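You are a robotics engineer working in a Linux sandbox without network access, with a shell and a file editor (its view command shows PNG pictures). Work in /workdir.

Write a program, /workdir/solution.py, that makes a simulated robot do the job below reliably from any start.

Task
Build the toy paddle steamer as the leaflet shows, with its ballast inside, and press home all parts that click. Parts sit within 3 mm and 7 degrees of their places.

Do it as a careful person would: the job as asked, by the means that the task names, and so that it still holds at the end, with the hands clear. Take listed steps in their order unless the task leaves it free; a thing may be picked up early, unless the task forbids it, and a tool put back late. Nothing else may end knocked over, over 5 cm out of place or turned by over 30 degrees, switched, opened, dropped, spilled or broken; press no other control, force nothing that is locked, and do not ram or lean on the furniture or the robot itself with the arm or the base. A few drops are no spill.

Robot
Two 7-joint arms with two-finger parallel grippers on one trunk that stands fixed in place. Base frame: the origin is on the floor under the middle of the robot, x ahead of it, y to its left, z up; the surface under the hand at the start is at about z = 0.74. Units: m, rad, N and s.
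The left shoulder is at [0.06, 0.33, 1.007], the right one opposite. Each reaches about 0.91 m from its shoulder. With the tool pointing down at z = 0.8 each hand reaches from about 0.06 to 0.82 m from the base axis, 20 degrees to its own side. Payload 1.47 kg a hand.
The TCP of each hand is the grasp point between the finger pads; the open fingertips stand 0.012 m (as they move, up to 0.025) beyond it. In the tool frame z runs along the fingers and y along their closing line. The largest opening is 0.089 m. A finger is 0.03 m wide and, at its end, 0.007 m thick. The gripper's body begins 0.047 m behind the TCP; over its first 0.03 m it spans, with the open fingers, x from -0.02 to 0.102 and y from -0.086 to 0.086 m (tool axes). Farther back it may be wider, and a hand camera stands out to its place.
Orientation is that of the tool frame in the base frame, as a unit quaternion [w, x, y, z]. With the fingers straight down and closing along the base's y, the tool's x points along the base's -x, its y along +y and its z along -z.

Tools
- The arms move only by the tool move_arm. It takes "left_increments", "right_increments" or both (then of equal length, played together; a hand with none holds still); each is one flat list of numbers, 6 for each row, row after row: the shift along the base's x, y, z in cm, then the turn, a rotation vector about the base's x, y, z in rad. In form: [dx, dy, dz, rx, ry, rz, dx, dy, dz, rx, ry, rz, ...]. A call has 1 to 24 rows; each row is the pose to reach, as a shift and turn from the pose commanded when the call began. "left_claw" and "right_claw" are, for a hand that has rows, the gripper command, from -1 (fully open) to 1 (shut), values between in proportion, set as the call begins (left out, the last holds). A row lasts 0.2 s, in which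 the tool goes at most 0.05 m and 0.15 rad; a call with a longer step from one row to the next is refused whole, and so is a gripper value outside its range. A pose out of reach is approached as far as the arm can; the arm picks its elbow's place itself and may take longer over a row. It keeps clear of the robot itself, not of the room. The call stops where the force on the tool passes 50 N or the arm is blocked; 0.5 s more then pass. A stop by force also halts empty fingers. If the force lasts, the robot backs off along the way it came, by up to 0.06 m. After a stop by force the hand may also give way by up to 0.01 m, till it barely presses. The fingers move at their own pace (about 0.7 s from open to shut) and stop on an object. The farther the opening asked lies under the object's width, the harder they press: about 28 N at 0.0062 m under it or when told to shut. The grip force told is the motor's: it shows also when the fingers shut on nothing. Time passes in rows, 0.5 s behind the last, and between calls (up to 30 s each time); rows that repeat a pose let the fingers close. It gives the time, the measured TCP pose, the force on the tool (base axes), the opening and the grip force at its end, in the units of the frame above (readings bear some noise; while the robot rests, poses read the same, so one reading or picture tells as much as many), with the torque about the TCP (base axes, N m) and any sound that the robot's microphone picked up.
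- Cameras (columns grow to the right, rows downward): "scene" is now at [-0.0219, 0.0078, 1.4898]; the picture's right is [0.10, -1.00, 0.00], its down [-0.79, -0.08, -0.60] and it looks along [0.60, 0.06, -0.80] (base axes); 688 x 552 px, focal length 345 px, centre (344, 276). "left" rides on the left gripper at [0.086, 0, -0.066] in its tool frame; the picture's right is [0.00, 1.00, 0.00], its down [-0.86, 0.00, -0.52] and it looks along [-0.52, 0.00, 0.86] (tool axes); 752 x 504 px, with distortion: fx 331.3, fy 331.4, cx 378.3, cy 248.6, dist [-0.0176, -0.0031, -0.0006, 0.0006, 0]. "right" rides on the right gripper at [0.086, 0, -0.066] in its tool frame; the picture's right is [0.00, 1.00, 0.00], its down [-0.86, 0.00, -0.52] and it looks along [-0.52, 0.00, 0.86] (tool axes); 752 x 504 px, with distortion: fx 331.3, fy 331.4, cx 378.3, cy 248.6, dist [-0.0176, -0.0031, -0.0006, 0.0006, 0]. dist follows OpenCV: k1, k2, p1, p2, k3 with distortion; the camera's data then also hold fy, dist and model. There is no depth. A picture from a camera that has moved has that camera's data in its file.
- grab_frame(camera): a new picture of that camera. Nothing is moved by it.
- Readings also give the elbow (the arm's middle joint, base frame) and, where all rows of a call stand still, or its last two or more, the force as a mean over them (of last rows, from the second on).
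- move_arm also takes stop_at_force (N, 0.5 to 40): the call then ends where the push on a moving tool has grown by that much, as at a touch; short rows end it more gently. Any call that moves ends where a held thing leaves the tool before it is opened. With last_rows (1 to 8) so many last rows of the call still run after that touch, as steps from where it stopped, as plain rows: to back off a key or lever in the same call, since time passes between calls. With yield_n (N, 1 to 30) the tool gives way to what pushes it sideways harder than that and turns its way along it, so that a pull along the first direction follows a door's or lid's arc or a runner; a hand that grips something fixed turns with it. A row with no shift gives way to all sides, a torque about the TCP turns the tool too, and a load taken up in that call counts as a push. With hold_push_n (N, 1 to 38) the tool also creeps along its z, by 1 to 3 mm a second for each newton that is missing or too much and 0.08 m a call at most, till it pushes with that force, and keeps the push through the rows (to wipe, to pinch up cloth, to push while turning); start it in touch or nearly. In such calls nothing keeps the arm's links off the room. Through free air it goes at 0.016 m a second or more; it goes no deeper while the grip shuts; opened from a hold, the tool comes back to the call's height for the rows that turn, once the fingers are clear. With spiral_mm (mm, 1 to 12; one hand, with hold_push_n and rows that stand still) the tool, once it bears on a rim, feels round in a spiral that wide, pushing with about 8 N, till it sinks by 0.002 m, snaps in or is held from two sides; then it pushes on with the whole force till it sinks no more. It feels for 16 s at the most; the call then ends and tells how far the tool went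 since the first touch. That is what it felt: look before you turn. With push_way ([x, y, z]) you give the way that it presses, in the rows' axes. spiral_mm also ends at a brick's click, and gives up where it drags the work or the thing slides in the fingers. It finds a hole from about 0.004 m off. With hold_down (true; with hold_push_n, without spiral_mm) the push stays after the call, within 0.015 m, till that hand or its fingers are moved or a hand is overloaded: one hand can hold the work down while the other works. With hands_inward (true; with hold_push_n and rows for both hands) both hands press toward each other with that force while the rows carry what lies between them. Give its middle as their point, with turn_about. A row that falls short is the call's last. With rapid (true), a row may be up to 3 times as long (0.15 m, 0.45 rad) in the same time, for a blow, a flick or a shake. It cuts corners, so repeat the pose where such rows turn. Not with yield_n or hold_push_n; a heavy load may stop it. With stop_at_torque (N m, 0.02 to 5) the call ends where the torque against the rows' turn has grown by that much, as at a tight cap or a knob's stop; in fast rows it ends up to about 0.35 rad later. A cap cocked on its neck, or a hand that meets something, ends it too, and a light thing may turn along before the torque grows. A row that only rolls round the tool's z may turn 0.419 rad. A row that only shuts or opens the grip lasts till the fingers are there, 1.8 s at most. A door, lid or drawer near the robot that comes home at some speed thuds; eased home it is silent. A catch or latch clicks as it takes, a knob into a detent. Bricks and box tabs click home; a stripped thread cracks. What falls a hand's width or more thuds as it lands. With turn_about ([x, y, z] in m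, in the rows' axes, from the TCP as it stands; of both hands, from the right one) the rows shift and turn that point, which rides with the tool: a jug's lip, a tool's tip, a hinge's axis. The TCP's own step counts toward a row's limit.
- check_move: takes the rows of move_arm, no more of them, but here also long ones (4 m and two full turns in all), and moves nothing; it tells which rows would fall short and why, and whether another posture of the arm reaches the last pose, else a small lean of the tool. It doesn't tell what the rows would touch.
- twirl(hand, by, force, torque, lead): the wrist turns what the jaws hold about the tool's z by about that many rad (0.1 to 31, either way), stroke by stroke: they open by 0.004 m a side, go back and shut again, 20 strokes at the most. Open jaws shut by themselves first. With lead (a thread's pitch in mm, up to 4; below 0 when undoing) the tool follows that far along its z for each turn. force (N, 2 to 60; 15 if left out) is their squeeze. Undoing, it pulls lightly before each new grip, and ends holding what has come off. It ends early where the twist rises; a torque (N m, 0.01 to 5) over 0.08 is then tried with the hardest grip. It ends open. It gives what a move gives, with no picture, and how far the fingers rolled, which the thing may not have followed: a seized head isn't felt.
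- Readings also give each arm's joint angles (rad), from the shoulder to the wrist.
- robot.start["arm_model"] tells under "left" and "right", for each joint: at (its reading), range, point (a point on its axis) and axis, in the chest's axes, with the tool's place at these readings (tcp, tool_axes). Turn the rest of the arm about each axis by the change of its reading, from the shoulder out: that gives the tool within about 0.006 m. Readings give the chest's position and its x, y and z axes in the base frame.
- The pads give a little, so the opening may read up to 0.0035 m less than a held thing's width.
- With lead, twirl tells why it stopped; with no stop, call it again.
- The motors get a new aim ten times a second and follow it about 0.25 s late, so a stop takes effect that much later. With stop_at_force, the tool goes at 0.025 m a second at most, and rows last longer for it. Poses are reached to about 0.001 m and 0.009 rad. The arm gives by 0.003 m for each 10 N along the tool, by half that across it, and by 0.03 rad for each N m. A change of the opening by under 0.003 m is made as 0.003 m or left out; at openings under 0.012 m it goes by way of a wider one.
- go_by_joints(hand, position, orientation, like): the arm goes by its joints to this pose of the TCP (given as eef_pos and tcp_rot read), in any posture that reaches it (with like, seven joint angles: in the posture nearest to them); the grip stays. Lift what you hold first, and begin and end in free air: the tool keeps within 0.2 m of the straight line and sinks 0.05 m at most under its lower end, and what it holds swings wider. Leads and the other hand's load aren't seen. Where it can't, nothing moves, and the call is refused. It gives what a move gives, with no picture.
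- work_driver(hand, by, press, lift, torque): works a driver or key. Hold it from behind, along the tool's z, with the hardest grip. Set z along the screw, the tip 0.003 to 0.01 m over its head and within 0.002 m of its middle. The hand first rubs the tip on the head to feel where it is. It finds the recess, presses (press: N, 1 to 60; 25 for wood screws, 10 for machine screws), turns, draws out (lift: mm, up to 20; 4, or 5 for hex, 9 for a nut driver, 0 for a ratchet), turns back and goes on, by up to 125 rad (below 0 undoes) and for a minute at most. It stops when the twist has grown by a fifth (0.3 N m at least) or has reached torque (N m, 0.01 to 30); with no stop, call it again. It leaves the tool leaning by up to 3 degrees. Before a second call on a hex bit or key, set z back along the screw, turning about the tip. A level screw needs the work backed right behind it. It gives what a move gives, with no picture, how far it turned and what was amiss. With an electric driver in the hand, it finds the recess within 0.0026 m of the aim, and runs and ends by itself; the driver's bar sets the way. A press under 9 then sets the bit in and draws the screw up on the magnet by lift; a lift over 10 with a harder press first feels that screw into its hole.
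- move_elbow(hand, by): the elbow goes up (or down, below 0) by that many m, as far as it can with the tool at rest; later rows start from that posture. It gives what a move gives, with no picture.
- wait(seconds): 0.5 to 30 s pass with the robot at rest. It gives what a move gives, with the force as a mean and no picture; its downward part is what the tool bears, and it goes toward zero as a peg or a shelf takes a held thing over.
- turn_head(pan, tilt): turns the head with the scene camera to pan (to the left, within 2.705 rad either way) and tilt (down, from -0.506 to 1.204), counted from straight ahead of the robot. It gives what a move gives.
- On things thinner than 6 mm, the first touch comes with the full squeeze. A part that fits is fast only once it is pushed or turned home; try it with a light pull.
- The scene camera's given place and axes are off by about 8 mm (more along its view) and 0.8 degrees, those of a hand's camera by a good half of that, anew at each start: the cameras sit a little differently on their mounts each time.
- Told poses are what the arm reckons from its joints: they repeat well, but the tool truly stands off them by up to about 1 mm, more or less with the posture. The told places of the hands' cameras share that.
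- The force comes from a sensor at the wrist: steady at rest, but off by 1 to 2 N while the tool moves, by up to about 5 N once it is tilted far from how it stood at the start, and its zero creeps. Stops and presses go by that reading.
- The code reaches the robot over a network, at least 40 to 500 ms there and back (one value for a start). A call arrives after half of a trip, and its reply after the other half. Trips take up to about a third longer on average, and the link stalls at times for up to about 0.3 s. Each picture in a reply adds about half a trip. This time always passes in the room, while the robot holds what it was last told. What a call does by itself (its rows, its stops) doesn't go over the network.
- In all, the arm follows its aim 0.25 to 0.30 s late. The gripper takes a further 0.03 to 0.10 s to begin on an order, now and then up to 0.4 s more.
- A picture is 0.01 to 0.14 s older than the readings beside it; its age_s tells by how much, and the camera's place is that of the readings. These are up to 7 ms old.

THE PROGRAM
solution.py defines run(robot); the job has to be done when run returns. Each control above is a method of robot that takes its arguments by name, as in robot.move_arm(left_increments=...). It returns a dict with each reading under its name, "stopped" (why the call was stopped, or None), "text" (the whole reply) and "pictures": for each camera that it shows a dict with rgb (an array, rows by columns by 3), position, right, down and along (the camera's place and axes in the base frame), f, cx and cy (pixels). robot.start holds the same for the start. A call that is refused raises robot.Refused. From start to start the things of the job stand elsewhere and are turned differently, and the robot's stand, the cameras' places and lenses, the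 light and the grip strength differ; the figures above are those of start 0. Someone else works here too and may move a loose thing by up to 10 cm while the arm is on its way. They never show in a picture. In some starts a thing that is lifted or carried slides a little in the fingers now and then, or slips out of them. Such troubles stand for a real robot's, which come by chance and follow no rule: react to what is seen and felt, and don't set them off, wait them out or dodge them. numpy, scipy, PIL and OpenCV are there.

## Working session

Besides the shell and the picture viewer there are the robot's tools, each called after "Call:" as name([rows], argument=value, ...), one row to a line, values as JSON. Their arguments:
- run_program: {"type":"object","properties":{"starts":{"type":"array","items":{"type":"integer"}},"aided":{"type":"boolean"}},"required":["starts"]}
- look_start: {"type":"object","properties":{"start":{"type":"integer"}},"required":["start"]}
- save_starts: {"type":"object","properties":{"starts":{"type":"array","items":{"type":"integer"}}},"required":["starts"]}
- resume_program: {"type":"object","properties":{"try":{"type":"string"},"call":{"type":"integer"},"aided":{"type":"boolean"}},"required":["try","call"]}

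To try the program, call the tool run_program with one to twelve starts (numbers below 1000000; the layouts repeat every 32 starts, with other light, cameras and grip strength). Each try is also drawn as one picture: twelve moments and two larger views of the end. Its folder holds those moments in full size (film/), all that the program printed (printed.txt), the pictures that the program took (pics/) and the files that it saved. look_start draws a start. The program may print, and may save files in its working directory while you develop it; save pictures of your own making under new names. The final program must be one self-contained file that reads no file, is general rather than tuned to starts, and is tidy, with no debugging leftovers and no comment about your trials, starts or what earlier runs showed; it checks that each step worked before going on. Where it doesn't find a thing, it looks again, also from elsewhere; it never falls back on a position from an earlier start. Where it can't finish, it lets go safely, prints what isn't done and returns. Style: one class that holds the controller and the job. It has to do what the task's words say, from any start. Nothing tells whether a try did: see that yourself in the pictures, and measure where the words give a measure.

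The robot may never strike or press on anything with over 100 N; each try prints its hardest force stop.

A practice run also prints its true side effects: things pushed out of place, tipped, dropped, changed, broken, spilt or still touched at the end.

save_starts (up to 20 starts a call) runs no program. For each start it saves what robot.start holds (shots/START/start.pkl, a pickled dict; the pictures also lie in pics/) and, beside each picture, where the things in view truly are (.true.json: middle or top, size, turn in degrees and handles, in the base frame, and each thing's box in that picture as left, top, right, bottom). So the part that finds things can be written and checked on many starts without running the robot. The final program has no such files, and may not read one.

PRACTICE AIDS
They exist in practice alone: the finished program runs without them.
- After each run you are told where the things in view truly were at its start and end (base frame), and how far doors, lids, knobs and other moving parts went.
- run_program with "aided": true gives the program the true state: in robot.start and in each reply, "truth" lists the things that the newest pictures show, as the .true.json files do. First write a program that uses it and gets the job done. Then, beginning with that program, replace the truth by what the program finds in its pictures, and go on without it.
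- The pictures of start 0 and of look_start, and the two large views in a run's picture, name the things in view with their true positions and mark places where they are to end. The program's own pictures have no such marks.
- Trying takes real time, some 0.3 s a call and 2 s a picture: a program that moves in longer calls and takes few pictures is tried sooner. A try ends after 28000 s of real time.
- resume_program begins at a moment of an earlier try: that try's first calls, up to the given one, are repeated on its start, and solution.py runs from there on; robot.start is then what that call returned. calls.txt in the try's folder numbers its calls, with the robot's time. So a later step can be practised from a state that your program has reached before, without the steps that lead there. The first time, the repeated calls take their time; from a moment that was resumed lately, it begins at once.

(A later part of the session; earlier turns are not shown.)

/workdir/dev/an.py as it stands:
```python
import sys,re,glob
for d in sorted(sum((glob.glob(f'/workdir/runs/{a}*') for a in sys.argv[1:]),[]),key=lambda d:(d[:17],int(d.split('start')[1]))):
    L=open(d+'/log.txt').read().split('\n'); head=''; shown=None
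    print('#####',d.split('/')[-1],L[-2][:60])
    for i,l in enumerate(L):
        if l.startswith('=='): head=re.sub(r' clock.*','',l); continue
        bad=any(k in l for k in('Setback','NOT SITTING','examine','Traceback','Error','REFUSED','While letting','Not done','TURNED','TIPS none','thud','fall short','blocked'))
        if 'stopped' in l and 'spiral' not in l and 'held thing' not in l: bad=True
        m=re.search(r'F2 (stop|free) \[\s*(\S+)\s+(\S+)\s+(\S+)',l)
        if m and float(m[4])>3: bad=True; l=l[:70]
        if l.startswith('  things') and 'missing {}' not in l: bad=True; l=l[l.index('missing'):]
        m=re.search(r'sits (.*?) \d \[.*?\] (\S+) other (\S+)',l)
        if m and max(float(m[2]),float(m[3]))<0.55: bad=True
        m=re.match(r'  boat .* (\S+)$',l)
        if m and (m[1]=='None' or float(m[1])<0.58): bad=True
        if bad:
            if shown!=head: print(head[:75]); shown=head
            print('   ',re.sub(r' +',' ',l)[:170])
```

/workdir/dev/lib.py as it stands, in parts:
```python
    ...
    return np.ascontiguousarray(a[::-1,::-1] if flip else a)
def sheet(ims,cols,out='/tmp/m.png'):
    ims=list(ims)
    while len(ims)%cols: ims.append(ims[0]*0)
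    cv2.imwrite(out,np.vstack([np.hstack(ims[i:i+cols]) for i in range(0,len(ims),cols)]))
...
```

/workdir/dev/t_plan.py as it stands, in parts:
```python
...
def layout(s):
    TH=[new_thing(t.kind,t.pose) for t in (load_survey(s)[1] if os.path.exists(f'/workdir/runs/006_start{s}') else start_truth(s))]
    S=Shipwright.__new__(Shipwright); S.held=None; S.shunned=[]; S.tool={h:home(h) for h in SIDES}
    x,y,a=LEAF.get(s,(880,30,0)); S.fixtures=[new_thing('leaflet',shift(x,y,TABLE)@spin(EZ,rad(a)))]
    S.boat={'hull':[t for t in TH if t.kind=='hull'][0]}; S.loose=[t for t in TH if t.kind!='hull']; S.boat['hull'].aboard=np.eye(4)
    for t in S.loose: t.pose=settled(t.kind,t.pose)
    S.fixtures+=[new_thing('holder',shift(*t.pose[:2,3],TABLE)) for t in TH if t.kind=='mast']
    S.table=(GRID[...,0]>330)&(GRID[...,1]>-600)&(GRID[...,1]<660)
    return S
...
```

Call:
run_program(starts=[2,9,10,12,13,14,15,32,33,35,36,37], aided=true)

```text
start 2: the simulator could not run this start; take another

start 9: the simulator could not run this start; take another

start 10: the simulator could not run this start; take another

start 12: the simulator could not run this start; take another

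start 13: the program ran to its end; ended at 1196 s after 535 calls; force stops 0; side effects: none; picture: runs/013_start13/film.png
truly, at the start (base frame, m): toy hull middle [0.567, 0.08, 0.76], turned -92.0 degrees; ballast block middle [0.401, 0.078, 0.748], turned -113.0 degrees; paddle wheel middle [0.392, 0.237, 0.762], turned -101.0 degrees; funnel band middle [0.388, -0.041, 0.747], turned 71.0 degrees; funnel band middle [0.498, -0.124, 0.747], turned 159.0 degrees; toy mast middle [0.611, -0.212, 0.781], turned -118.0 degrees; life ring middle [0.719, -0.433, 0.744], turned 168.0 degrees; main deck middle [0.687, 0.28, 0.753], turned -90.0 degrees; long cabin middle [0.551, 0.324, 0.755], turned -4.0 degrees; sun deck middle [0.49, 0.525, 0.752], turned -101.0 degrees; wheelhouse middle [0.48, -0.249, 0.753], turned -18.0 degrees; wheelhouse roof middle [0.458, 0.053, 0.747], turned 7.0 degrees; toy funnel middle [0.623, -0.101, 0.75], turned 70.0 degrees; toy barrel middle [0.665, 0.057, 0.749], turned -155.0 degrees; toy funnel middle [0.739, -0.181, 0.75], turned -146.0 degrees; toy barrel middle [0.46, -0.022, 0.749], turned 41.0 degrees
truly, at the end (base frame, m): toy hull middle [0.567, 0.086, 0.76], turned -92.0 degrees; paddle wheel middle [0.573, 0.201, 0.77], turned -92.0 degrees; funnel band middle [0.57, 0.145, 0.846], turned 39.0 degrees; funnel band middle [0.568, 0.116, 0.846], turned 127.0 degrees; toy mast middle [0.563, -0.014, 0.816], turned -105.0 degrees; life ring middle [0.563, -0.014, 0.783], turned -149.0 degrees; main deck middle [0.566, 0.062, 0.782], turned -92.0 degrees; long cabin middle [0.568, 0.108, 0.794], turned -92.0 degrees; sun deck middle [0.568, 0.108, 0.813], turned -92.0 degrees; wheelhouse middle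 [0.567, 0.077, 0.826], turned 88.0 degrees; wheelhouse roof middle [0.567, 0.077, 0.841], turned 88.0 degrees; toy funnel middle [0.568, 0.116, 0.836], turned -77.0 degrees; toy barrel middle [0.583, 0.025, 0.79], turned -80.0 degrees; toy funnel middle [0.569, 0.145, 0.836], turned 149.0 degrees; toy barrel middle [0.547, 0.027, 0.79], turned -122.0 degrees; mast lamp middle [0.563, -0.014, 0.852], turned 10.0 degrees
Setback: the band is not where it was.
Setback: the wheelhouse has slipped out of the fingers.
The paddle steamer is built.

start 14: the program ran to its end; ended at 1496 s after 612 calls; force stops 0; side effects: none; picture: runs/013_start14/film.png
truly, at the start (base frame, m): toy hull middle [0.62, 0.136, 0.76], turned -90.0 degrees; ballast block middle [0.496, 0.225, 0.748], turned 159.0 degrees; paddle wheel middle [0.45, 0.306, 0.762], turned -104.0 degrees; funnel band middle [0.455, -0.214, 0.747], turned -170.0 degrees; funnel band middle [0.749, -0.15, 0.747], turned -166.0 degrees; toy mast middle [0.575, -0.258, 0.781], turned -67.0 degrees; life ring middle [0.444, -0.081, 0.744], turned 167.0 degrees; main deck middle [0.779, 0.456, 0.753], turned 130.0 degrees; long cabin middle [0.518, 0.571, 0.755], turned 45.0 degrees; sun deck middle [0.605, 0.34, 0.752], turned 112.0 degrees; wheelhouse middle [0.481, 0.104, 0.753], turned -50.0 degrees; wheelhouse roof middle [0.512, -0.114, 0.747], turned 1.0 degrees; toy funnel middle [0.746, 0.052, 0.75], turned -49.0 degrees; toy barrel middle [0.6, -0.053, 0.749], turned -149.0 degrees; toy funnel middle [0.739, 0.163, 0.75], turned -62.0 degrees; toy barrel middle [0.693, -0.056, 0.749], turned -171.0 degrees
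truly, at the end (base frame, m): toy hull middle [0.628, 0.137, 0.76], turned -89.0 degrees; paddle wheel middle [0.625, 0.253, 0.77], turned -89.0 degrees; funnel band middle [0.627, 0.167, 0.846], turned 177.0 degrees; funnel band middle [0.626, 0.196, 0.846], turned -59.0 degrees; toy mast middle [0.63, 0.037, 0.816], turned -23.0 degrees; life ring middle [0.629, 0.037, 0.783], turned -177.0 degrees; main deck middle [0.628, 0.113, 0.782], turned -89.0 degrees; long cabin middle [0.627, 0.159, 0.794], turned -89.0 degrees; sun deck middle [0.627, 0.159, 0.813], turned -89.0 degrees; wheelhouse middle [0.628, 0.128, 0.826], turned -89.0 degrees; wheelhouse roof middle [0.628, 0.128, 0.841], turned -89.0 degrees; toy funnel middle [0.627, 0.167, 0.836], turned -59.0 degrees; toy barrel middle [0.647, 0.077, 0.79], turned -75.0 degrees; toy funnel middle [0.626, 0.196, 0.836], turned 37.0 degrees; toy barrel middle [0.611, 0.077, 0.79], turned -144.0 degrees; mast lamp middle [0.63, 0.037, 0.852], turned -15.0 degrees
Setback: the mast lamp does not go into its seat.
The paddle steamer is built.

start 15: the program ran to its end; ended at 1076 s after 481 calls; force stops 0; side effects: none; picture: runs/013_start15/film.png
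truly, at the start (base frame, m): toy hull middle [0.538, -0.063, 0.76], turned -129.0 degrees; ballast block middle [0.427, 0.276, 0.748], turned -109.0 degrees; paddle wheel middle [0.434, 0.145, 0.762], turned -95.0 degrees; funnel band middle [0.559, -0.239, 0.747], turned -59.0 degrees; funnel band middle [0.376, -0.059, 0.747], turned 159.0 degrees; toy mast middle [0.629, -0.391, 0.781], turned -73.0 degrees; life ring middle [0.374, -0.468, 0.744], turned -172.0 degrees; main deck middle [0.715, 0.248, 0.753], turned -9.0 degrees; long cabin middle [0.367, 0.287, 0.755], turned 87.0 degrees; sun deck middle [0.538, 0.223, 0.752], turned -67.0 degrees; wheelhouse middle [0.383, 0.045, 0.753], turned 86.0 degrees; wheelhouse roof middle [0.497, -0.325, 0.747], turned -143.0 degrees; toy funnel middle [0.38, -0.233, 0.75], turned -30.0 degrees; toy barrel middle [0.69, -0.228, 0.749], turned -52.0 degrees; toy funnel middle [0.58, -0.498, 0.75], turned 137.0 degrees; toy barrel middle [0.436, -0.394, 0.749], turned 122.0 degrees
truly, at the end (base frame, m): toy hull middle [0.542, -0.061, 0.76], turned -130.0 degrees; paddle wheel middle [0.617, 0.028, 0.77], turned -130.0 degrees; funnel band middle [0.561, -0.038, 0.846], turned -24.0 degrees; funnel band middle [0.579, -0.016, 0.846], turned 149.0 degrees; toy mast middle [0.477, -0.137, 0.816], turned -54.0 degrees; life ring middle [0.477, -0.137, 0.783], turned -122.0 degrees; main deck middle [0.526, -0.079, 0.782], turned -130.0 degrees; long cabin middle [0.556, -0.044, 0.794], turned 50.0 degrees; sun deck middle [0.556, -0.044, 0.813], turned -130.0 degrees; wheelhouse middle [0.536, -0.068, 0.826], turned 50.0 degrees; wheelhouse roof middle [0.536, -0.068, 0.841], turned -130.0 degrees; toy funnel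 middle [0.579, -0.016, 0.836], turned 65.0 degrees; toy barrel middle [0.517, -0.118, 0.79], turned 51.0 degrees; toy funnel middle [0.561, -0.038, 0.836], turned -85.0 degrees; toy barrel middle [0.489, -0.095, 0.79], turned 51.0 degrees; mast lamp middle [0.477, -0.137, 0.852], turned 10.0 degrees
The paddle steamer is built.

start 32: the program ran to its end; ended at 1407 s after 567 calls; force stops 0; side effects: none; picture: runs/013_start32/film.png
truly, at the start (base frame, m): toy hull middle [0.56, 0.037, 0.76], turned -95.0 degrees; ballast block middle [0.562, 0.28, 0.748], turned -125.0 degrees; paddle wheel middle [0.43, 0.291, 0.762], turned -73.0 degrees; funnel band middle [0.382, -0.078, 0.747], turned -102.0 degrees; funnel band middle [0.596, -0.213, 0.747], turned -72.0 degrees; toy mast middle [0.698, -0.317, 0.781], turned -65.0 degrees; life ring middle [0.66, -0.219, 0.744], turned 84.0 degrees; main deck middle [0.769, 0.439, 0.753], turned -4.0 degrees; long cabin middle [0.51, 0.52, 0.755], turned 21.0 degrees; sun deck middle [0.405, 0.46, 0.752], turned -85.0 degrees; wheelhouse middle [0.684, 0.255, 0.753], turned 125.0 degrees; wheelhouse roof middle [0.673, 0.079, 0.747], turned -127.0 degrees; toy funnel middle [0.454, 0.143, 0.75], turned -154.0 degrees; toy barrel middle [0.482, -0.318, 0.749], turned -175.0 degrees; toy funnel middle [0.414, -0.375, 0.75], turned -157.0 degrees; toy barrel middle [0.702, -0.047, 0.749], turned 122.0 degrees
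truly, at the end (base frame, m): toy hull middle [0.567, 0.035, 0.76], turned -96.0 degrees; paddle wheel middle [0.579, 0.15, 0.77], turned -96.0 degrees; funnel band middle [0.569, 0.064, 0.846], turned -63.0 degrees; funnel band middle [0.572, 0.093, 0.846], turned -7.0 degrees; toy mast middle [0.557, -0.065, 0.816], turned -37.0 degrees; life ring middle [0.556, -0.065, 0.783], turned 106.0 degrees; main deck middle [0.564, 0.011, 0.782], turned -96.0 degrees; long cabin middle [0.569, 0.056, 0.794], turned -96.0 degrees; sun deck middle [0.569, 0.056, 0.813], turned -96.0 degrees; wheelhouse middle [0.566, 0.026, 0.826], turned 84.0 degrees; wheelhouse roof middle [0.566, 0.026, 0.841], turned 84.0 degrees; toy funnel middle [0.572, 0.093, 0.836], turned 144.0 degrees; toy barrel middle [0.543, -0.023, 0.79], turned -129.0 degrees; toy funnel middle [0.57, 0.064, 0.836], turned -126.0 degrees; toy barrel middle [0.579, -0.027, 0.79], turned -180.0 degrees; mast lamp middle [0.557, -0.065, 0.852], turned 74.0 degrees
Setback: the cabin has slipped out of the fingers.
Setback: the sun deck is not where it was.
Setback: the barrel has slipped out of the fingers.
The paddle steamer is built.

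start 33: the program ran to its end; ended at 1133 s after 505 calls; force stops 0; side effects: none; picture: runs/013_start33/film.png
truly, at the start (base frame, m): toy hull middle [0.528, 0.067, 0.76], turned -97.0 degrees; ballast block middle [0.666, -0.008, 0.748], turned 82.0 degrees; paddle wheel middle [0.388, 0.227, 0.762], turned -96.0 degrees; funnel band middle [0.517, -0.323, 0.747], turned 19.0 degrees; funnel band middle [0.618, -0.081, 0.747], turned -174.0 degrees; toy mast middle [0.661, -0.324, 0.781], turned -58.0 degrees; life ring middle [0.439, -0.131, 0.744], turned -85.0 degrees; main deck middle [0.701, 0.355, 0.753], turned 18.0 degrees; long cabin middle [0.49, 0.35, 0.755], turned -138.0 degrees; sun deck middle [0.462, 0.47, 0.752], turned -23.0 degrees; wheelhouse middle [0.62, 0.238, 0.753], turned 89.0 degrees; wheelhouse roof middle [0.63, -0.139, 0.747], turned 108.0 degrees; toy funnel middle [0.405, 0.065, 0.75], turned -3.0 degrees; toy barrel middle [0.55, -0.14, 0.749], turned 102.0 degrees; toy funnel middle [0.443, -0.339, 0.75], turned -143.0 degrees; toy barrel middle [0.445, -0.061, 0.749], turned 95.0 degrees
truly, at the end (base frame, m): toy hull middle [0.53, 0.067, 0.76], turned -97.0 degrees; paddle wheel middle [0.544, 0.182, 0.77], turned -97.0 degrees; funnel band middle [0.537, 0.125, 0.846], turned 86.0 degrees; funnel band middle [0.534, 0.097, 0.846], turned -122.0 degrees; toy mast middle [0.517, -0.032, 0.816], turned -19.0 degrees; life ring middle [0.517, -0.033, 0.783], turned -77.0 degrees; main deck middle [0.527, 0.043, 0.782], turned -97.0 degrees; long cabin middle [0.533, 0.088, 0.794], turned 83.0 degrees; sun deck middle [0.532, 0.088, 0.813], turned -97.0 degrees; wheelhouse middle [0.529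, 0.058, 0.826], turned 83.0 degrees; wheelhouse roof middle [0.529, 0.058, 0.841], turned -97.0 degrees; toy funnel middle [0.533, 0.096, 0.836], turned -127.0 degrees; toy barrel middle [0.54, 0.005, 0.79], turned -52.0 degrees; toy funnel middle [0.537, 0.125, 0.836], turned 143.0 degrees; toy barrel middle [0.504, 0.009, 0.79], turned -128.0 degrees; mast lamp middle [0.517, -0.032, 0.852], turned 78.0 degrees
Setback: the fingers missed the ballast.
The paddle steamer is built.

start 35: the simulator could not run this start; take another

start 36: the simulator could not run this start; take another

start 37: the program ran to its end; ended at 1558 s after 657 calls; force stops 0; side effects: none; picture: runs/013_start37/film.png
truly, at the start (base frame, m): toy hull middle [0.647, 0.015, 0.76], turned -34.0 degrees; ballast block middle [0.474, -0.076, 0.748], turned -119.0 degrees; paddle wheel middle [0.447, 0.083, 0.762], turned -74.0 degrees; funnel band middle [0.621, -0.336, 0.747], turned -46.0 degrees; funnel band middle [0.652, -0.447, 0.747], turned -136.0 degrees; toy mast middle [0.742, -0.264, 0.781], turned -101.0 degrees; life ring middle [0.775, -0.196, 0.744], turned -7.0 degrees; main deck middle [0.76, 0.424, 0.753], turned 164.0 degrees; long cabin middle [0.667, 0.239, 0.755], turned 151.0 degrees; sun deck middle [0.45, 0.356, 0.752], turned 39.0 degrees; wheelhouse middle [0.532, -0.257, 0.753], turned 125.0 degrees; wheelhouse roof middle [0.515, -0.189, 0.747], turned -169.0 degrees; toy funnel middle [0.589, -0.202, 0.75], turned -13.0 degrees; toy barrel middle [0.726, -0.201, 0.749], turned -133.0 degrees; toy funnel middle [0.671, -0.137, 0.75], turned -66.0 degrees; toy barrel middle [0.672, -0.292, 0.749], turned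 -109.0 degrees
truly, at the end (base frame, m): toy hull middle [0.611, 0.046, 0.76], turned -80.0 degrees; paddle wheel middle [0.591, 0.16, 0.77], turned -80.0 degrees; funnel band middle [0.605, 0.075, 0.846], turned 23.0 degrees; funnel band middle [0.601, 0.104, 0.846], turned -133.0 degrees; toy mast middle [0.628, -0.053, 0.816], turned -74.0 degrees; life ring middle [0.627, -0.053, 0.783], turned -42.0 degrees; main deck middle [0.615, 0.022, 0.782], turned -80.0 degrees; long cabin middle [0.607, 0.068, 0.794], turned 100.0 degrees; sun deck middle [0.607, 0.068, 0.813], turned -80.0 degrees; wheelhouse middle [0.612, 0.037, 0.826], turned -80.0 degrees; wheelhouse roof middle [0.612, 0.037, 0.841], turned -80.0 degrees; toy funnel middle [0.601, 0.104, 0.836], turned 127.0 degrees; toy barrel middle [0.639, -0.01, 0.79], turned 127.0 degrees; toy funnel middle [0.606, 0.075, 0.836], turned -95.0 degrees; toy barrel middle [0.603, -0.016, 0.79], turned -127.0 degrees; mast lamp middle [0.628, -0.053, 0.852], turned 90.0 degrees
Setback: the band has slipped out of the fingers.
Setback: the aft band does not go into its seat.
The paddle steamer is built.
```

```bash
cd /workdir; ls runs | grep 013; for d in runs/013_start{2,9,10,12,35,36}; do echo $d; ls $d 2>/dev/null | wc -l; tail -2 $d/log.txt 2>/dev/null; done; python dev/an.py 013 2>&1 | tail -90
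```

```text
013_start10
013_start12
013_start13
013_start14
013_start15
013_start2
013_start32
013_start33
013_start35
013_start36
013_start37
013_start9
runs/013_start2
135
  picked [0.8 0.5 0.6] score 0.78 open 0.0 [ 0.5  1.  -0.6  1.3 -0.7]
  held [ 1.2 -0.9  0.6  0.   0.4  0. ] 0.55 other 0.56 [ 1.1 -0.8  0.7  0.   0.4  0. ]
runs/013_start9
94
Setback: the funnel has slipped out of the fingers.
  boat [ 0.7 -0.8  1.2  0.1 -0.1 -0.1] 0.79
runs/013_start10
107
  [265] F4 stop [ 0.3  0.2 -0.1  0.2 -0.3 -0.2] f [-0.3 -1.6 10.2] open 0.2 [ 0.4  1.1 -1.1  1.1 -1.5]
  push grip none 14/2@-0.2 15/2@-0.3 16/1@-0.3 17/2@-0.5 10/2@-0.4
runs/013_start12
160
  push grip CLICK 6/2@0.5 10/3@0.4 14/4@0.2 19/4@0.0 21/3@-1.0 2/1@-0.9
== [399] ring -> life ring right cost 5.6 w33 tilt 30/30 at [ 680. -279.] clock 784.1 real 1241
runs/013_start35
120
  push TIPS none 4/1@-0.2 9/1@-0.3 13/4@-0.5 17/4@-1.1 3/1@0.3 2/0@0.1
Setback: the wheelhouse does not click.
runs/013_start36
135
  boat [ 0.3  0.6  0.1 -0.   0.1 -0.2] 0.83
  sits aft band 1 [-0.1  0.  -0.1  0.2 -0.3  0. ] 0.82 other 0.82 [ 0.2  0.4  0.4  1.2 -2.  -0. ]
##### 013_start2   held [ 1.2 -0.9  0.6  0.   0.4  0. ] 0.55 other 0.56 [ 1.1
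##### 013_start9   boat [ 0.7 -0.8  1.2  0.1 -0.1 -0.1] 0.79
== [235] funnel -> fore funnel right cost 4.6 w21.1 tilt 30/60 at [470. 235
    Setback: the funnel has slipped out of the fingers.
##### 013_start10   push grip none 14/2@-0.2 15/2@-0.3 16/1@-0.3 17/2@-0.5 10/
##### 013_start12 == [399] ring -> life ring right cost 5.6 w33 tilt 30/30 at 
== [225] band -> aft band right cost 1.0 w23.6 tilt 0/0 at [ 468. -324.]
    Setback: the band has slipped out of the fingers.
     examine band at [ 497. -190. 747.] found 0.85 at [ 497. -189. 747.] rest (0, 0) perched False
== [277] band -> fore band right cost 1.0 w23.6 tilt 0/0 at [ 544. -233.]
    Setback: the band has slipped out of the fingers.
     examine band at [ 577. -115. 747.] found 0.84 at [ 577. -114. 747.] rest (0, 0) perched False
##### 013_start13 end 535 1195.5 3021 done 17 fast 10

     examine barrel at [667. 57. 748.] found 0.83 at [665. 57. 749.] rest (90, 0) perched False
== [98] deck -> main deck left cost 2.7 w40 tilt 0/0 at [687. 280.]
     [115] F2 stop [-2.3 -1.8 4.4 0.1 -0.2 0.3] f [0. 0. 0.2] open 0
== [248] band -> aft band left cost 1.1 w23.6 tilt 0/0 at [388. -41.]
    Setback: the band is not where it was.
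     examine band at [ 382. -129. 747.] found 0.87 at [ 382. -129. 747.] rest (0, 0) perched False
== [294] wheelhouse -> wheelhouse right cost 1.1 w36 tilt 0/0 at [ 479. -24
    Setback: the wheelhouse has slipped out of the fingers.
     examine wheelhouse at [ 508. -119. 753.] found 0.87 at [ 508. -119. 753.] rest (0, 0) perched False
##### 013_start14 end 612 1496.2 3373 done 17 fast 10

     examine funnel at [738. 165. 748.] found 0.81 at [737. 164. 750.] rest (90, 0) perched False
== [514] lamp -> mast lamp left cost 4.3 w16 tilt 10/80 at [500. -12.]
     [532] F2 stop [-0.1 2.9 9.3 -0. -0.1 -0. ] f [0.5 0. 3.1] open -
     [542] F2 stop [ 0.8 2.4 10.9 -0.3 -0.3 0.2] f [1. 0. 2.7] open -
     [552] F2 stop [ 1. 2.3 11.2 -0.3 -0.5 -0. ] f [ 1.2 -0.4 2.9] ope
    Setback: the mast lamp does not go into its seat.
     examine lamp at [503. -10. 749.] found 0.81 at [502. -10. 749.] rest (0, 0) perched False
##### 013_start15 end 481 1076.1 2842 done 17 fast 10
##### 013_start32 end 567 1406.6 3127 done 17 fast 10
== [109] cabin -> long cabin left cost 1.4 w47.2 tilt 20/20 at [510. 520.]
    Setback: the cabin has slipped out of the fingers.
     examine cabin at [516. 468. 755.] found 0.96 at [516. 468. 755.] rest (0, 0) perched False
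== [174] sun deck -> sun deck left cost 2.5 w54 tilt 10/10 at [405. 460.]
    Setback: the sun deck is not where it was.
     examine sun deck at [358. 479. 752.] found 0.71 at [358. 479. 752.] rest (0, 0) perched False
== [463] barrel -> (20, 0) right cost 8.0 w18 tilt 10/60 at [701. -47.]
    Setback: the barrel has slipped out of the fingers.
     examine barrel at [693. -38. 751.] found 0.69 at [693. -39. 751.] rest (0, 0) perched False
##### 013_start33 end 505 1132.9 2984 done 17 fast 10
== [62] ballast -> (0, 0) right cost 9.5 w50 tilt 30/60 at [ 560. -260.]
    Setback: the fingers missed the ballast.
     examine ballast at [ 511. -210. 748.] found 0.55 at [ 511. -210. 748.] rest (0, 0) perched False
##### 013_start35 Setback: the wheelhouse does not click.
== [247] band -> aft band right cost 1.2 w23.6 tilt 0/0 at [ 673. -289.]
     boat [-0.3 -2.1 -1.4 0.1 -0.2 -0.8] 0.46
     sits aft band 1 [ 0.1 0.1 -0.1 -0.1 0.1 0. ] 0.42 other 0.42 [0.4 2.5 2.6 0.5 0.2 0.1]
== [272] wheelhouse -> wheelhouse right cost 1.2 w36 tilt 10/10 at [ 464. -
     boat [-1.4 5. 0.6 0.2 0. 0.1] 0.51
== [301] press wheelhouse
     push TIPS none 4/1@-0.2 9/1@-0.3 13/4@-0.5 17/4@-1.1 3/1@0.3 2/0@0.1
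    Setback: the wheelhouse does not click.
##### 013_start36   sits aft band 1 [-0.1  0.  -0.1  0.2 -0.3  0. ] 0.82 other
== [86] deck -> main deck left cost 2.7 w40 tilt 0/0 at [691. 335.]
    Setback: the deck has slipped out of the fingers.
     examine deck at [691. 335. 753.] found 0.86 at [691. 335. 753.] rest (0, 0) perched False
== [134] cabin -> long cabin left cost 1.5 w47.2 tilt 20/20 at [553. 484.]
     [152] F2 stop [-2.5 -1.4 5.2 -0.5 -0. -0.6] f [0.6 0.5 1.2] open -
== [249] band -> fore band left cost 1.1 w23.6 tilt 0/0 at [ 369. -194.]
     NOT SITTING fore band 1 [ 0.3 0. -0.1 0.2 -0.1 0. ] 0.68 other 0.83 [ 0.7 -1.1 2.4 2.5 0.9 -0. ]
##### 013_start37 end 657 1557.5 3461 done 17 fast 10
== [221] funnel -> aft funnel right cost 2.9 w21.1 tilt 10/80 at [ 588. -20
     [238] F2 stop [ 3.3 -0.5 5.4 -0.2 -0.9 -0.1] f [ 0.2 -0.2 0.9] ope
== [297] band -> aft band right cost 1.5 w23.6 tilt 0/0 at [ 652. -447.]
    Setback: the band has slipped out of the fingers.
     examine band at [ 635. -370. 751.] found 0.63 at [ 635. -370. 751.] rest (90, 0) perched False
== [324] band -> aft band right cost 3.6 w23.6 tilt 20/70 at [ 635. -370.]
     [343] F2 stop [ 5.2 -2.2 11.5 -1.3 0.3 -0.3] f [ 0.5 -0.7 1.1] ope
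     [353] F2 stop [ 3.6 -0.7 7.2 -0.3 -1.3 0.8] f [ 0.5 -0.7 0.7] ope
     [363] F2 stop [ 3.2 -1.1 7.9 -1.1 -1.2 -1.2] f [ 0.2 -0.7 0.7] ope
    Setback: the aft band does not go into its seat.
```

```bash
cd /workdir && head -32 runs/013_start33/log.txt | cut -c1-260; ls runs/013_start33/*.jpg | head -50 | xargs -n1 basename | tr '\n' ' '
```

```text
errors [ 3.8  2.8 -4.2  0.5  5.  -0.   2.3 -0.7 -0.3  1. ] [-2.7  2.3  2.5 -1.7  4.   2.6  1.7 -1.   0.1 -0.6]
  things deck:0.81 sun deck:0.74 wheel:0.71 cabin:0.86 wheelhouse:0.82 roof:0.81 ring:0.80 lamp:0.72 funnel:0.74 funnel:0.69 mast:0.68 ballast:0.71 band:0.86 band:0.72 barrel:0.69 barrel:0.59 missing {} hull [524.8  43.5] -97 reach [544.5]
== [47] ballast -> (0, 90) right cost 12.4 w50 tilt 0/0 at [668. -10.] clock 132.3 real 738
  picked [1.  0.7 0.1] score 0.54 open -0.1 [ 0.2  1.  -0.2  1.1  0.7]
  HELD [-0.9 -0.  -0.4 -0.  -0.1  0. ] 0.48 other 0.94 [-1.6  0.  -0.  -0.  -9.   0. ]
  [60] F3 stop [ 0.4 -0.3  3.3 -0.   0.3  0.3] f [ 0.1 -0.1  0. ] open -0.1 [ 0.3  2.2 -0.2  0.4  0. ]
== [62] ballast -> (0, 0) right cost 9.5 w50 tilt 30/60 at [ 560. -260.] clock 193.5 real 786
Setback: the fingers missed the ballast.
  boat [ 0.6 -0.9  0.2 -0.1 -0.1  0.1] 0.74
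  recognised; adrift False missing {'ballast': 1}
  examine ballast at [ 511. -210.  748.] found 0.55 at [ 511. -210.  748.] rest (0, 0) perched False
  things deck:0.81 sun deck:0.74 wheel:0.71 cabin:0.86 wheelhouse:0.82 roof:0.81 ring:0.86 lamp:0.65 funnel:0.82 funnel:0.69 mast:0.79 band:0.83 band:0.85 barrel:0.71 barrel:0.67 ballast:0.55 missing {} hull [525.4  42.6] -97 reach [544.6]
== [86] ballast -> ballast right cost 2.2 w50 tilt 0/0 at [ 511. -210.] clock 250.7 real 851
  picked [ 0.3  0.2 -0.4] score 0.70 open -0.1 [ 0.2  2.3 -0.1  0.6  0.1]
  held [-0.2 -0.   0.2  0.1 -0.7 -0.1] 0.85 other 0.91 [-0.6 -0.   0.7  0.1 -0.8 -0.1]
  boat [-0.   1.  -0.2  0.   0.  -0.1] 0.89
  [102] F4 stop [-0.7 -0.2  0.5  0.  -0.   0.2] f [0.3 0.3 0.6] open -0.1 [ 0.2  1.6 -0.2  0.8  0.9]
  push grip none 5/1@0.4 6/1@0.5 7/1@0.5 1/0@0.5
  boat [ 0.1  0.  -0.  -0.   0.   0.1] 0.88
  sits ballast 1 [-0.3  0.1 -0.  -0.2 -0.3 -0.2] 0.85 other 0.87 [-0.5  0.1 -0.4 -0.4 -1.  -0.1]
== [109] wheel -> paddle wheel left cost 1.3 w27.6 tilt 20/20 at [387. 228.] clock 291.4 real 893
  picked [ 0.6 -0.7  0.1] score 0.82 open 0.1 [0.3 2.3 0.  1.  0.1]
  held [-0.2 -0.  -0.3  0.  -0.1  0.1] 0.69 other 0.69 [-0.2 -0.  -0.4  0.  -0.1  0.1]
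  boat [-0.5  0.1  0.2 -0.1  0.  -0. ] 0.73
  [124] F4 free [-0.3 -0.2  0.6  0.2 -0.2 -0. ] f [-0.1 -0.2  0.3] open 0.1 [ 0.2  1.7 -0.1  1.2  0.2]
  boat [ 0.1 -0.1 -0.1  0.1 -0.  -0.1] 0.77
  sits paddle wheel 1 [-0.1 -0.3  0.3 11.5 -1.4  0.1] 0.76 other 0.44 [ 2.9 -2.   6.3  3.8 -1.3  0.1]
== [127] deck -> main deck left cost 2.6 w40 tilt 0/0 at [700. 355.] clock 324.0 real 928
  picked [0.3 0.2 0.1] score 0.85 open 0.2 [ 0.1  1.5 -0.1  0.9  0.3]
  held [ 0.1  0.   0.   0.1 -0.3 -0.1] 0.72 other 0.69 [ 0.1  0.   0.2  0.1 -0.4 -0.1]
  boat [-0.6 -0.   0.3 -0.1 -0.   0.1] 0.95
  [142] F4 stop [ 0.6  0.2  2.2  0.2 -0.1 -0. ] f [ 0.3 -0.2  1.2] open 0.2 [ 0.5  1.9 -0.3  0.8 -0.9]
v0008_survey.jpg v0010_survey.jpg v0012_survey.jpg v0014_survey.jpg v0016_survey.jpg v0018_survey.jpg v0022_survey.jpg v0024_survey.jpg v0026_survey.jpg v0028_survey.jpg v0030_survey.jpg v0032_survey.jpg v0036_survey.jpg v0039_survey.jpg v0044_survey.jpg v0047_survey.jpg v0052_pick_ballast.jpg v0058_down.jpg v0066_ERR_pick.jpg v0075_recognise.jpg v0077_recognise.jpg v0079_recognise.jpg v0082_examine_ballast.jpg v0084_examine_ballast.jpg v0086_examine_ballast.jpg v0091_pick_ballast.jpg v0097_sight_ballast.jpg v0099_sight_ballast.jpg v0109_sits_ballast.jpg v0113_pick_wheel.jpg v0119_sight_paddle_wheel.jpg v0121_sight_paddle_wheel.jpg v0127_sits_paddle_wheel.jpg v0131_pick_deck.jpg v0137_sight_main_deck.jpg v0139_sight_main_deck.jpg v0153_pick_cabin.jpg v0160_sight_long_cabin.jpg v0162_sight_long_cabin.jpg v0177_pick_sun_deck.jpg v0183_sight_sun_deck.jpg v0185_sight_sun_deck.jpg v0202_pick_funnel.jpg v0209_sight_aft_funnel.jpg v0211_sight_aft_funnel.jpg v0225_pick_funnel.jpg v0231_down.jpg v0241_pick_funnel.jpg v0249_sight_fore_funnel.jpg v0251_sight_fore_funnel.jpg 
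```

```bash
cd /workdir && tail -62 runs/013_start35/log.txt | cut -c1-220
```

```text
      [127] move_arm  snap
  push grip CLICK 5/2@1.4 10/4@1.2 15/4@1.2 18/4@1.1 24/5@0.9 25/4@0.9 25/2@0.8 26/1@0.7 26/1@0.7 27/2@-0.1 0/1@-0.1
== [130] cabin -> long cabin left cost 1.5 w47.2 tilt 10/10 at [542. 326.] clock 298.5 real 744
  picked [-0.4 -0.1 -0. ] score 0.93 open -0.3 [ 0.2  2.1 -0.3  0.8 -1. ]
  held [-0.4  0.3  0.3  0.2 -0.1  0.1] 0.90 other 0.91 [-0.4  0.3  0.3  0.2 -0.2  0.1]
  boat [-1.5 -0.1  0.3  0.  -0.   0.2] 0.84
  [146] F4 stop [ 0.  -0.1  1.1  0.   0.1  0.2] f [-0.1  0.6 -0.3] open -0.3 [ 0.3  1.4 -0.3  1.2 -0.5]
      [152] move_arm  snap
  push grip CLICK 4/3@1.0 10/4@0.9 14/4@1.1 19/4@0.8 23/6@0.6 22/3@-0.4 -0/1@-0.3
== [155] sun deck -> sun deck left cost 2.7 w54 tilt 10/10 at [412. 418.] clock 339.2 real 791
  picked [ 0.2 -0.5 -0.1] score 0.89 open -0.1 [-0.1  2.5  0.1  0.7  0.3]
  held [-0.1  0.9  0.3 -0.   0.2 -0.1] 0.78 other 0.78 [-0.2  0.9  0.5 -0.   0.1 -0.1]
  boat [ 1.9 -0.4 -0.1 -0.1 -0.1  0. ] 0.92
  [170] F4 stop [-0.2  0.2  0.9 -0.   0.2 -0. ] f [ 0.3 -0.3  1.6] open -0.1 [0.  1.8 0.2 0.7 2.2]
      [175] move_arm  snap
  push grip CLICK 5/0@0.8 10/2@0.7 14/2@0.5 18/4@0.2 22/6@-0.6 2/1@-0.4
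== [178] funnel -> aft funnel right cost 3.2 w21.1 tilt 10/80 at [ 398. -391.] clock 376.2 real 838
  picked [ 0.5 -0.2  0.1] score 0.94 open -0.5 [0.2 2.6 0.3 0.6 0.8]
  held [ 0.2 -0.4 -0.8  0.  -0.6  0. ] 0.87 other 0.89 [ 0.4 -0.4 -0.9  0.  -0.6  0. ]
  boat [-0.5 -2.6 -0.9 -0.1  0.1 -0.2] 0.8
  [195] F4 stop [-0.4  0.5  0.3  0.1  0.2  0. ] f [ 1.5  5.1 -1. ] open -0.5 [ 0.8  1.5  0.7  1.1 -2.2]
      [197] move_arm  snap
  push grip CLICK 5/4@-0.1 8/4@-1.4 1/5@-1.3
== [200] funnel -> fore funnel right cost 5.4 w21.1 tilt 20/70 at [ 577. -323.] clock 418.1 real 885
  picked [-0.1  0.1  0.1] score 0.92 open -0.5 [ 0.2  1.9 -0.5  1.  -0.7]
  held [-1.3 -0.7 -1.   0.  -0.2 -0. ] 0.71 other 0.72 [-0.9 -0.7 -1.4 -0.  -0.  -0. ]
  boat [-0.4  2.4  1.5  0.2  0.1  0.3] 0.83
  [218] F4 stop [-0.1  0.4  9.7  0.1  0.  -0.1] f [ 0.7 -0.7  0.9] open -0.5 [-0.1  1.4 -1.1  1.4  2.3]
      [219] spiral stopped in row 2 (right hand): it sank and bears again, or is held from two sides snap
  [220] F2 stop [ 0.3  0.  -0.8 -0.8 -0.9 -0.2] f [ 0.4 -0.4  0.8] open -0.5 [-0.1  1.4 -1.1  1.4  2.3]
  push grip CLICK 0/0@-0.8
== [223] band -> fore band right cost 1.1 w23.6 tilt 0/0 at [ 424. -485.] clock 460.8 real 933
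  picked [-0.4 -0.1  0. ] score 0.69 open -0.9 [-0.1  2.5  0.   0.5  0.1]
  held [ 0.7 -0.5  0.  -0.  -0.9 -0. ] 0.58 other 0.59 [ 0.  -0.5  0.7 -0.  -0.9 -0. ]
  boat [ 0.8 -0.4 -0.1 -0.1 -0.2 -0.2] 0.84
  [240] F4 free [ 0.5 -0.2 -0.8 -0.  -0.2  0. ] f [0.6 0.2 2.7] open -0.9 [ 0.5  1.4 -0.3  1.1 -0.8]
  push grip none 8/1@-0.8 8/1@-0.8 9/0@-0.8 2/1@-0.7
  boat [-0.   0.7  0.1  0.2  0.   0.1] 0.85
  sits fore band 1 [ 0.6  0.  -0.   0.3 -0.   0. ] 0.80 other 0.73 [ 0.7  0.7  0.7  1.9 -0.3  0. ]
== [247] band -> aft band right cost 1.2 w23.6 tilt 0/0 at [ 673. -289.] clock 499.7 real 982
  picked [ 0.4 -0.   0. ] score 0.74 open -0.5 [ 0.2  1.6 -0.1  0.9  0.7]
  held [ 0.8 -0.3  0.2  0.  -0.8 -0. ] 0.57 other 0.56 [ 0.3 -0.2  0.8  0.  -0.9 -0. ]
  boat [-0.2 -0.3  0.1 -0.2  0.1  0. ] 0.79
  [263] F4 stop [ 0.3 -0.4 17.   0.1  0.3 -0.1] f [-0.4  0.1 -0.1] open -0.5 [ 0.7  1.4 -0.5  1.2 -1.1]
  [265] F2 stop [-1.9  3.2 -1.6 -0.2 -0.3  0.3] f [ 0.5 -1.   0.6] open -0.5 [ 0.7  1.5 -0.5  1.1 -1. ]
  push grip none 5/2@-1.7 7/2@-1.7 0/1@-1.6 -0/1@-1.7
  boat [-0.3 -2.1 -1.4  0.1 -0.2 -0.8] 0.46
  sits aft band 1 [ 0.1  0.1 -0.1 -0.1  0.1  0. ] 0.42 other 0.42 [0.4 2.5 2.6 0.5 0.2 0.1]
== [272] wheelhouse -> wheelhouse right cost 1.2 w36 tilt 10/10 at [ 464. -293.] clock 554.9 real 1103
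  picked [ 0.4 -0.8 -0.3] score 0.88 open 0.0 [0.2 2.5 0.2 0.6 1.2]
  held [ 0.9 -0.4 -0.1  0.   0.3 -0.1] 0.85 other 0.85 [ 0.8 -0.3  0.   0.1  0.3 -0.1]
  boat [-1.4  5.   0.6  0.2  0.   0.1] 0.51
  [289] F4 stop [ 0.1  0.6  7.7 -0.1  0.2 -0.1] f [-0.2 -0.4  0.6] open 0.0 [ 0.6  1.2 -0.6  1.3 -0.9]
      [290] spiral stopped in row 2 (right hand): it sank and bears again, or is held from two sides 
  [291] F2 stop [-0.6 -0.2  1.  -0.2  0.  -0.6] f [-0.1 -0.5  0.6] open 0.0 [ 0.6  1.2 -0.6  1.3 -0.8]
  push grip none 4/2@0.9 10/6@0.8 13/0@0.8 19/3@0.7 23/6@0.5 25/4@0.5 26/3@0.2 2/1@1.1
== [301] press wheelhouse
  boat [ 0.2  0.   0.3 -0.1  0.1 -0.2] 0.83
  sits wheelhouse 1 [ 0.  -0.2  0.4 -0.2 -0.2 -0.3] 0.87 other 0.86 [ 0.2  0.7  2.2 -0.6 -0.2 -0.3]
      [311] move_arm stopped in row 1 (right hand): the held thing left the tool 
  push TIPS none 4/1@-0.2 9/1@-0.3 13/4@-0.5 17/4@-1.1 3/1@0.3 2/0@0.1
Setback: the wheelhouse does not click.
```

```bash
cd /workdir && cat > dev/sh.py <<'EOF'
# sheet of dumped pictures: sh.py run call,call,... [cols] [scale]
import sys,glob,cv2,numpy as np
d='/workdir/runs/'+sys.argv[1]; ims=[]
cols=int(sys.argv[3]) if len(sys.argv)>3 else 2; sc=float(sys.argv[4]) if len(sys.argv)>4 else 0.5
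for c in sys.argv[2].split(','):
    f=sorted(glob.glob(d+'/v*.jpg'),key=lambda f:abs(int(f.split('/')[-1][1:5])-int(c)))[0]
    im=cv2.resize(cv2.imread(f),None,fx=sc,fy=sc,interpolation=cv2.INTER_AREA); cv2.putText(im,f.split('/')[-1][:-4],(5,18),0,0.6,(0,0,0),2); ims.append(im)
while len(ims)%cols: ims.append(ims[0]*0)
cv2.imwrite('/tmp/m.png',np.vstack([np.hstack(ims[i:i+cols]) for i in range(0,len(ims),cols)]))
EOF
ls runs/013_start35/*.jpg | tail -12 | xargs -n1 basename | tr '\n' ' '; python dev/sh.py 013_start35 258,272,282,284,307,247
```

```text
v0228_pick_band.jpg v0234_sight_fore_band.jpg v0236_sight_fore_band.jpg v0247_sits_fore_band.jpg v0251_pick_band.jpg v0258_sight_aft_band.jpg v0260_sight_aft_band.jpg v0272_sits_aft_band.jpg v0277_pick_wheelhouse.jpg v0284_sight_wheelhouse.jpg v0286_sight_wheelhouse.jpg v0304_sits_wheelhouse.jpg 
```

View /tmp/m.png

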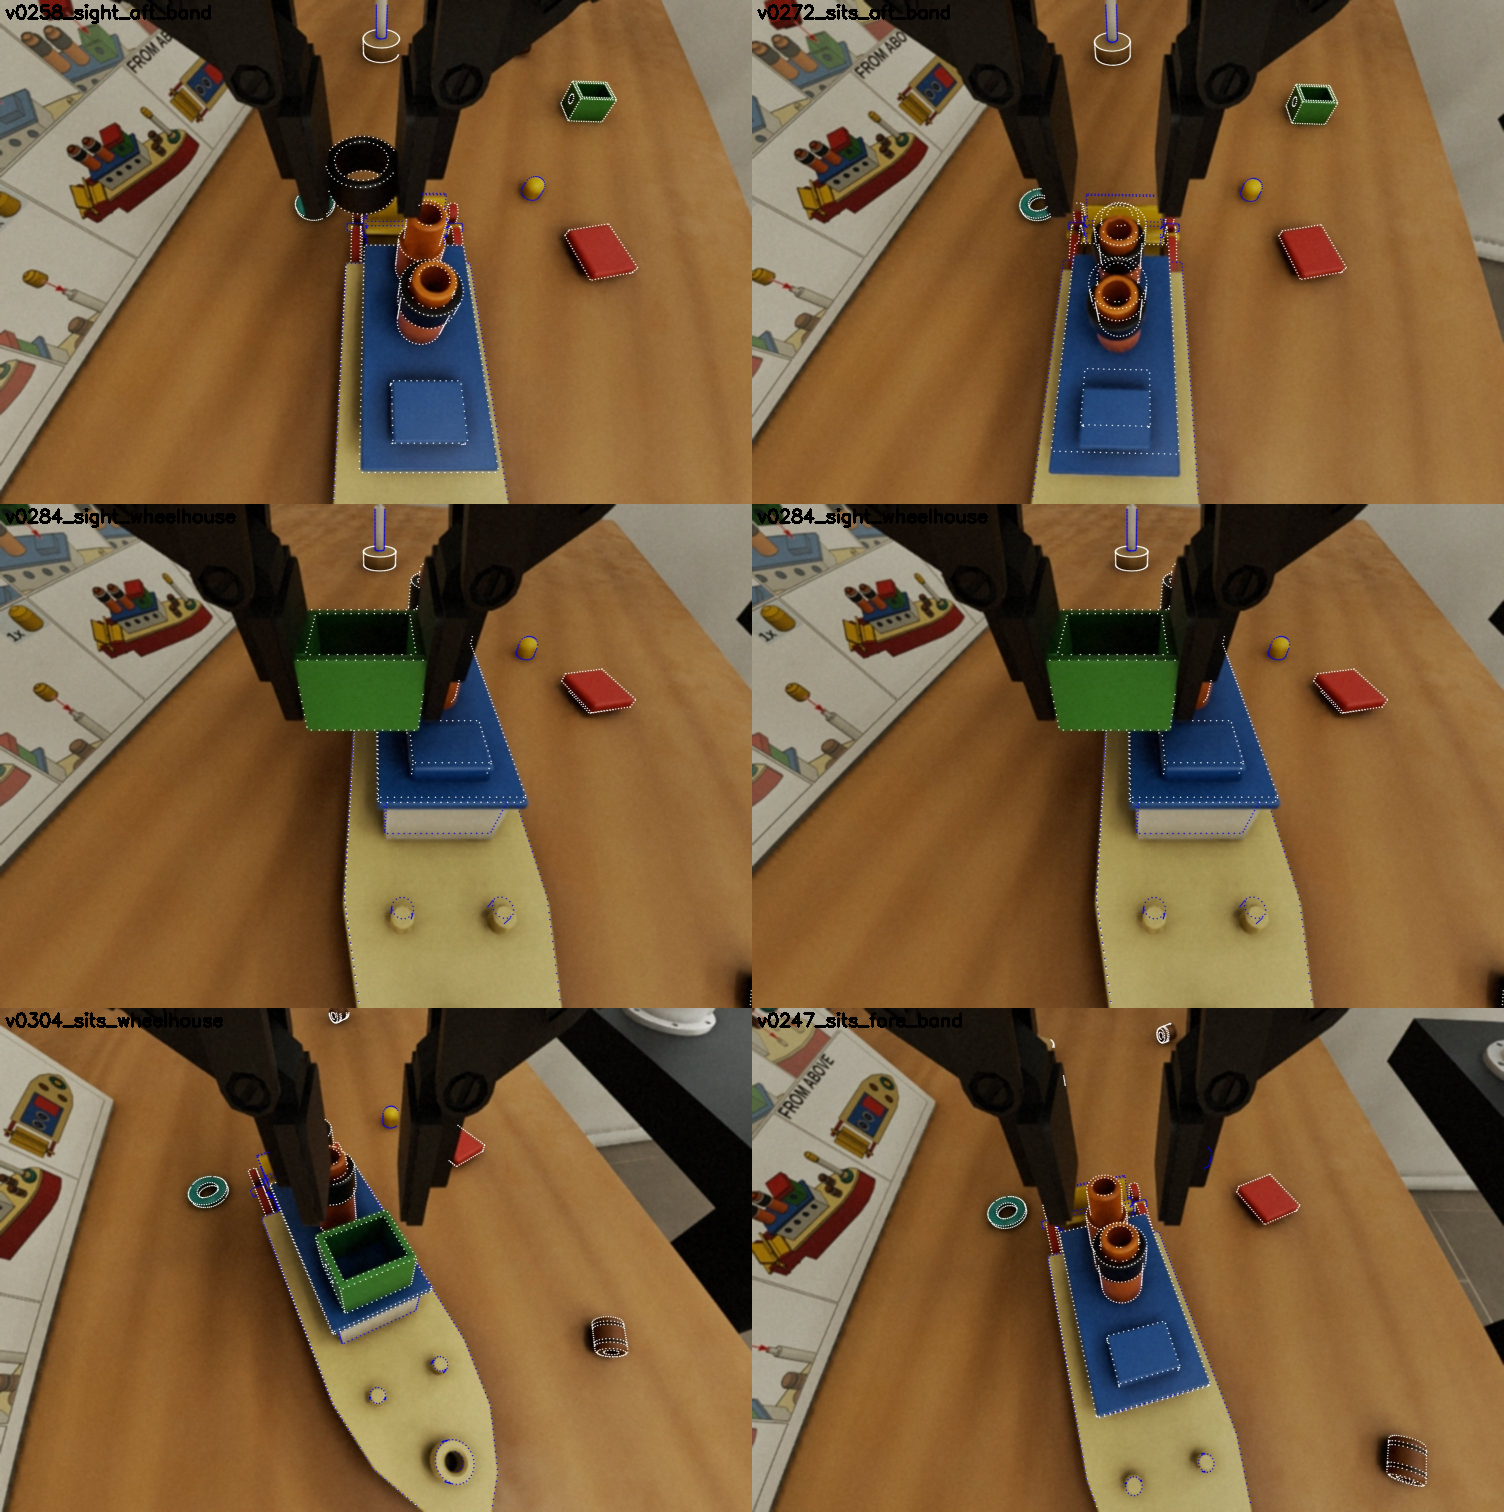

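```bash
cd /workdir && python dev/sh.py 013_start33 52,58,66,82,84,91
```

```text
(no output)
```

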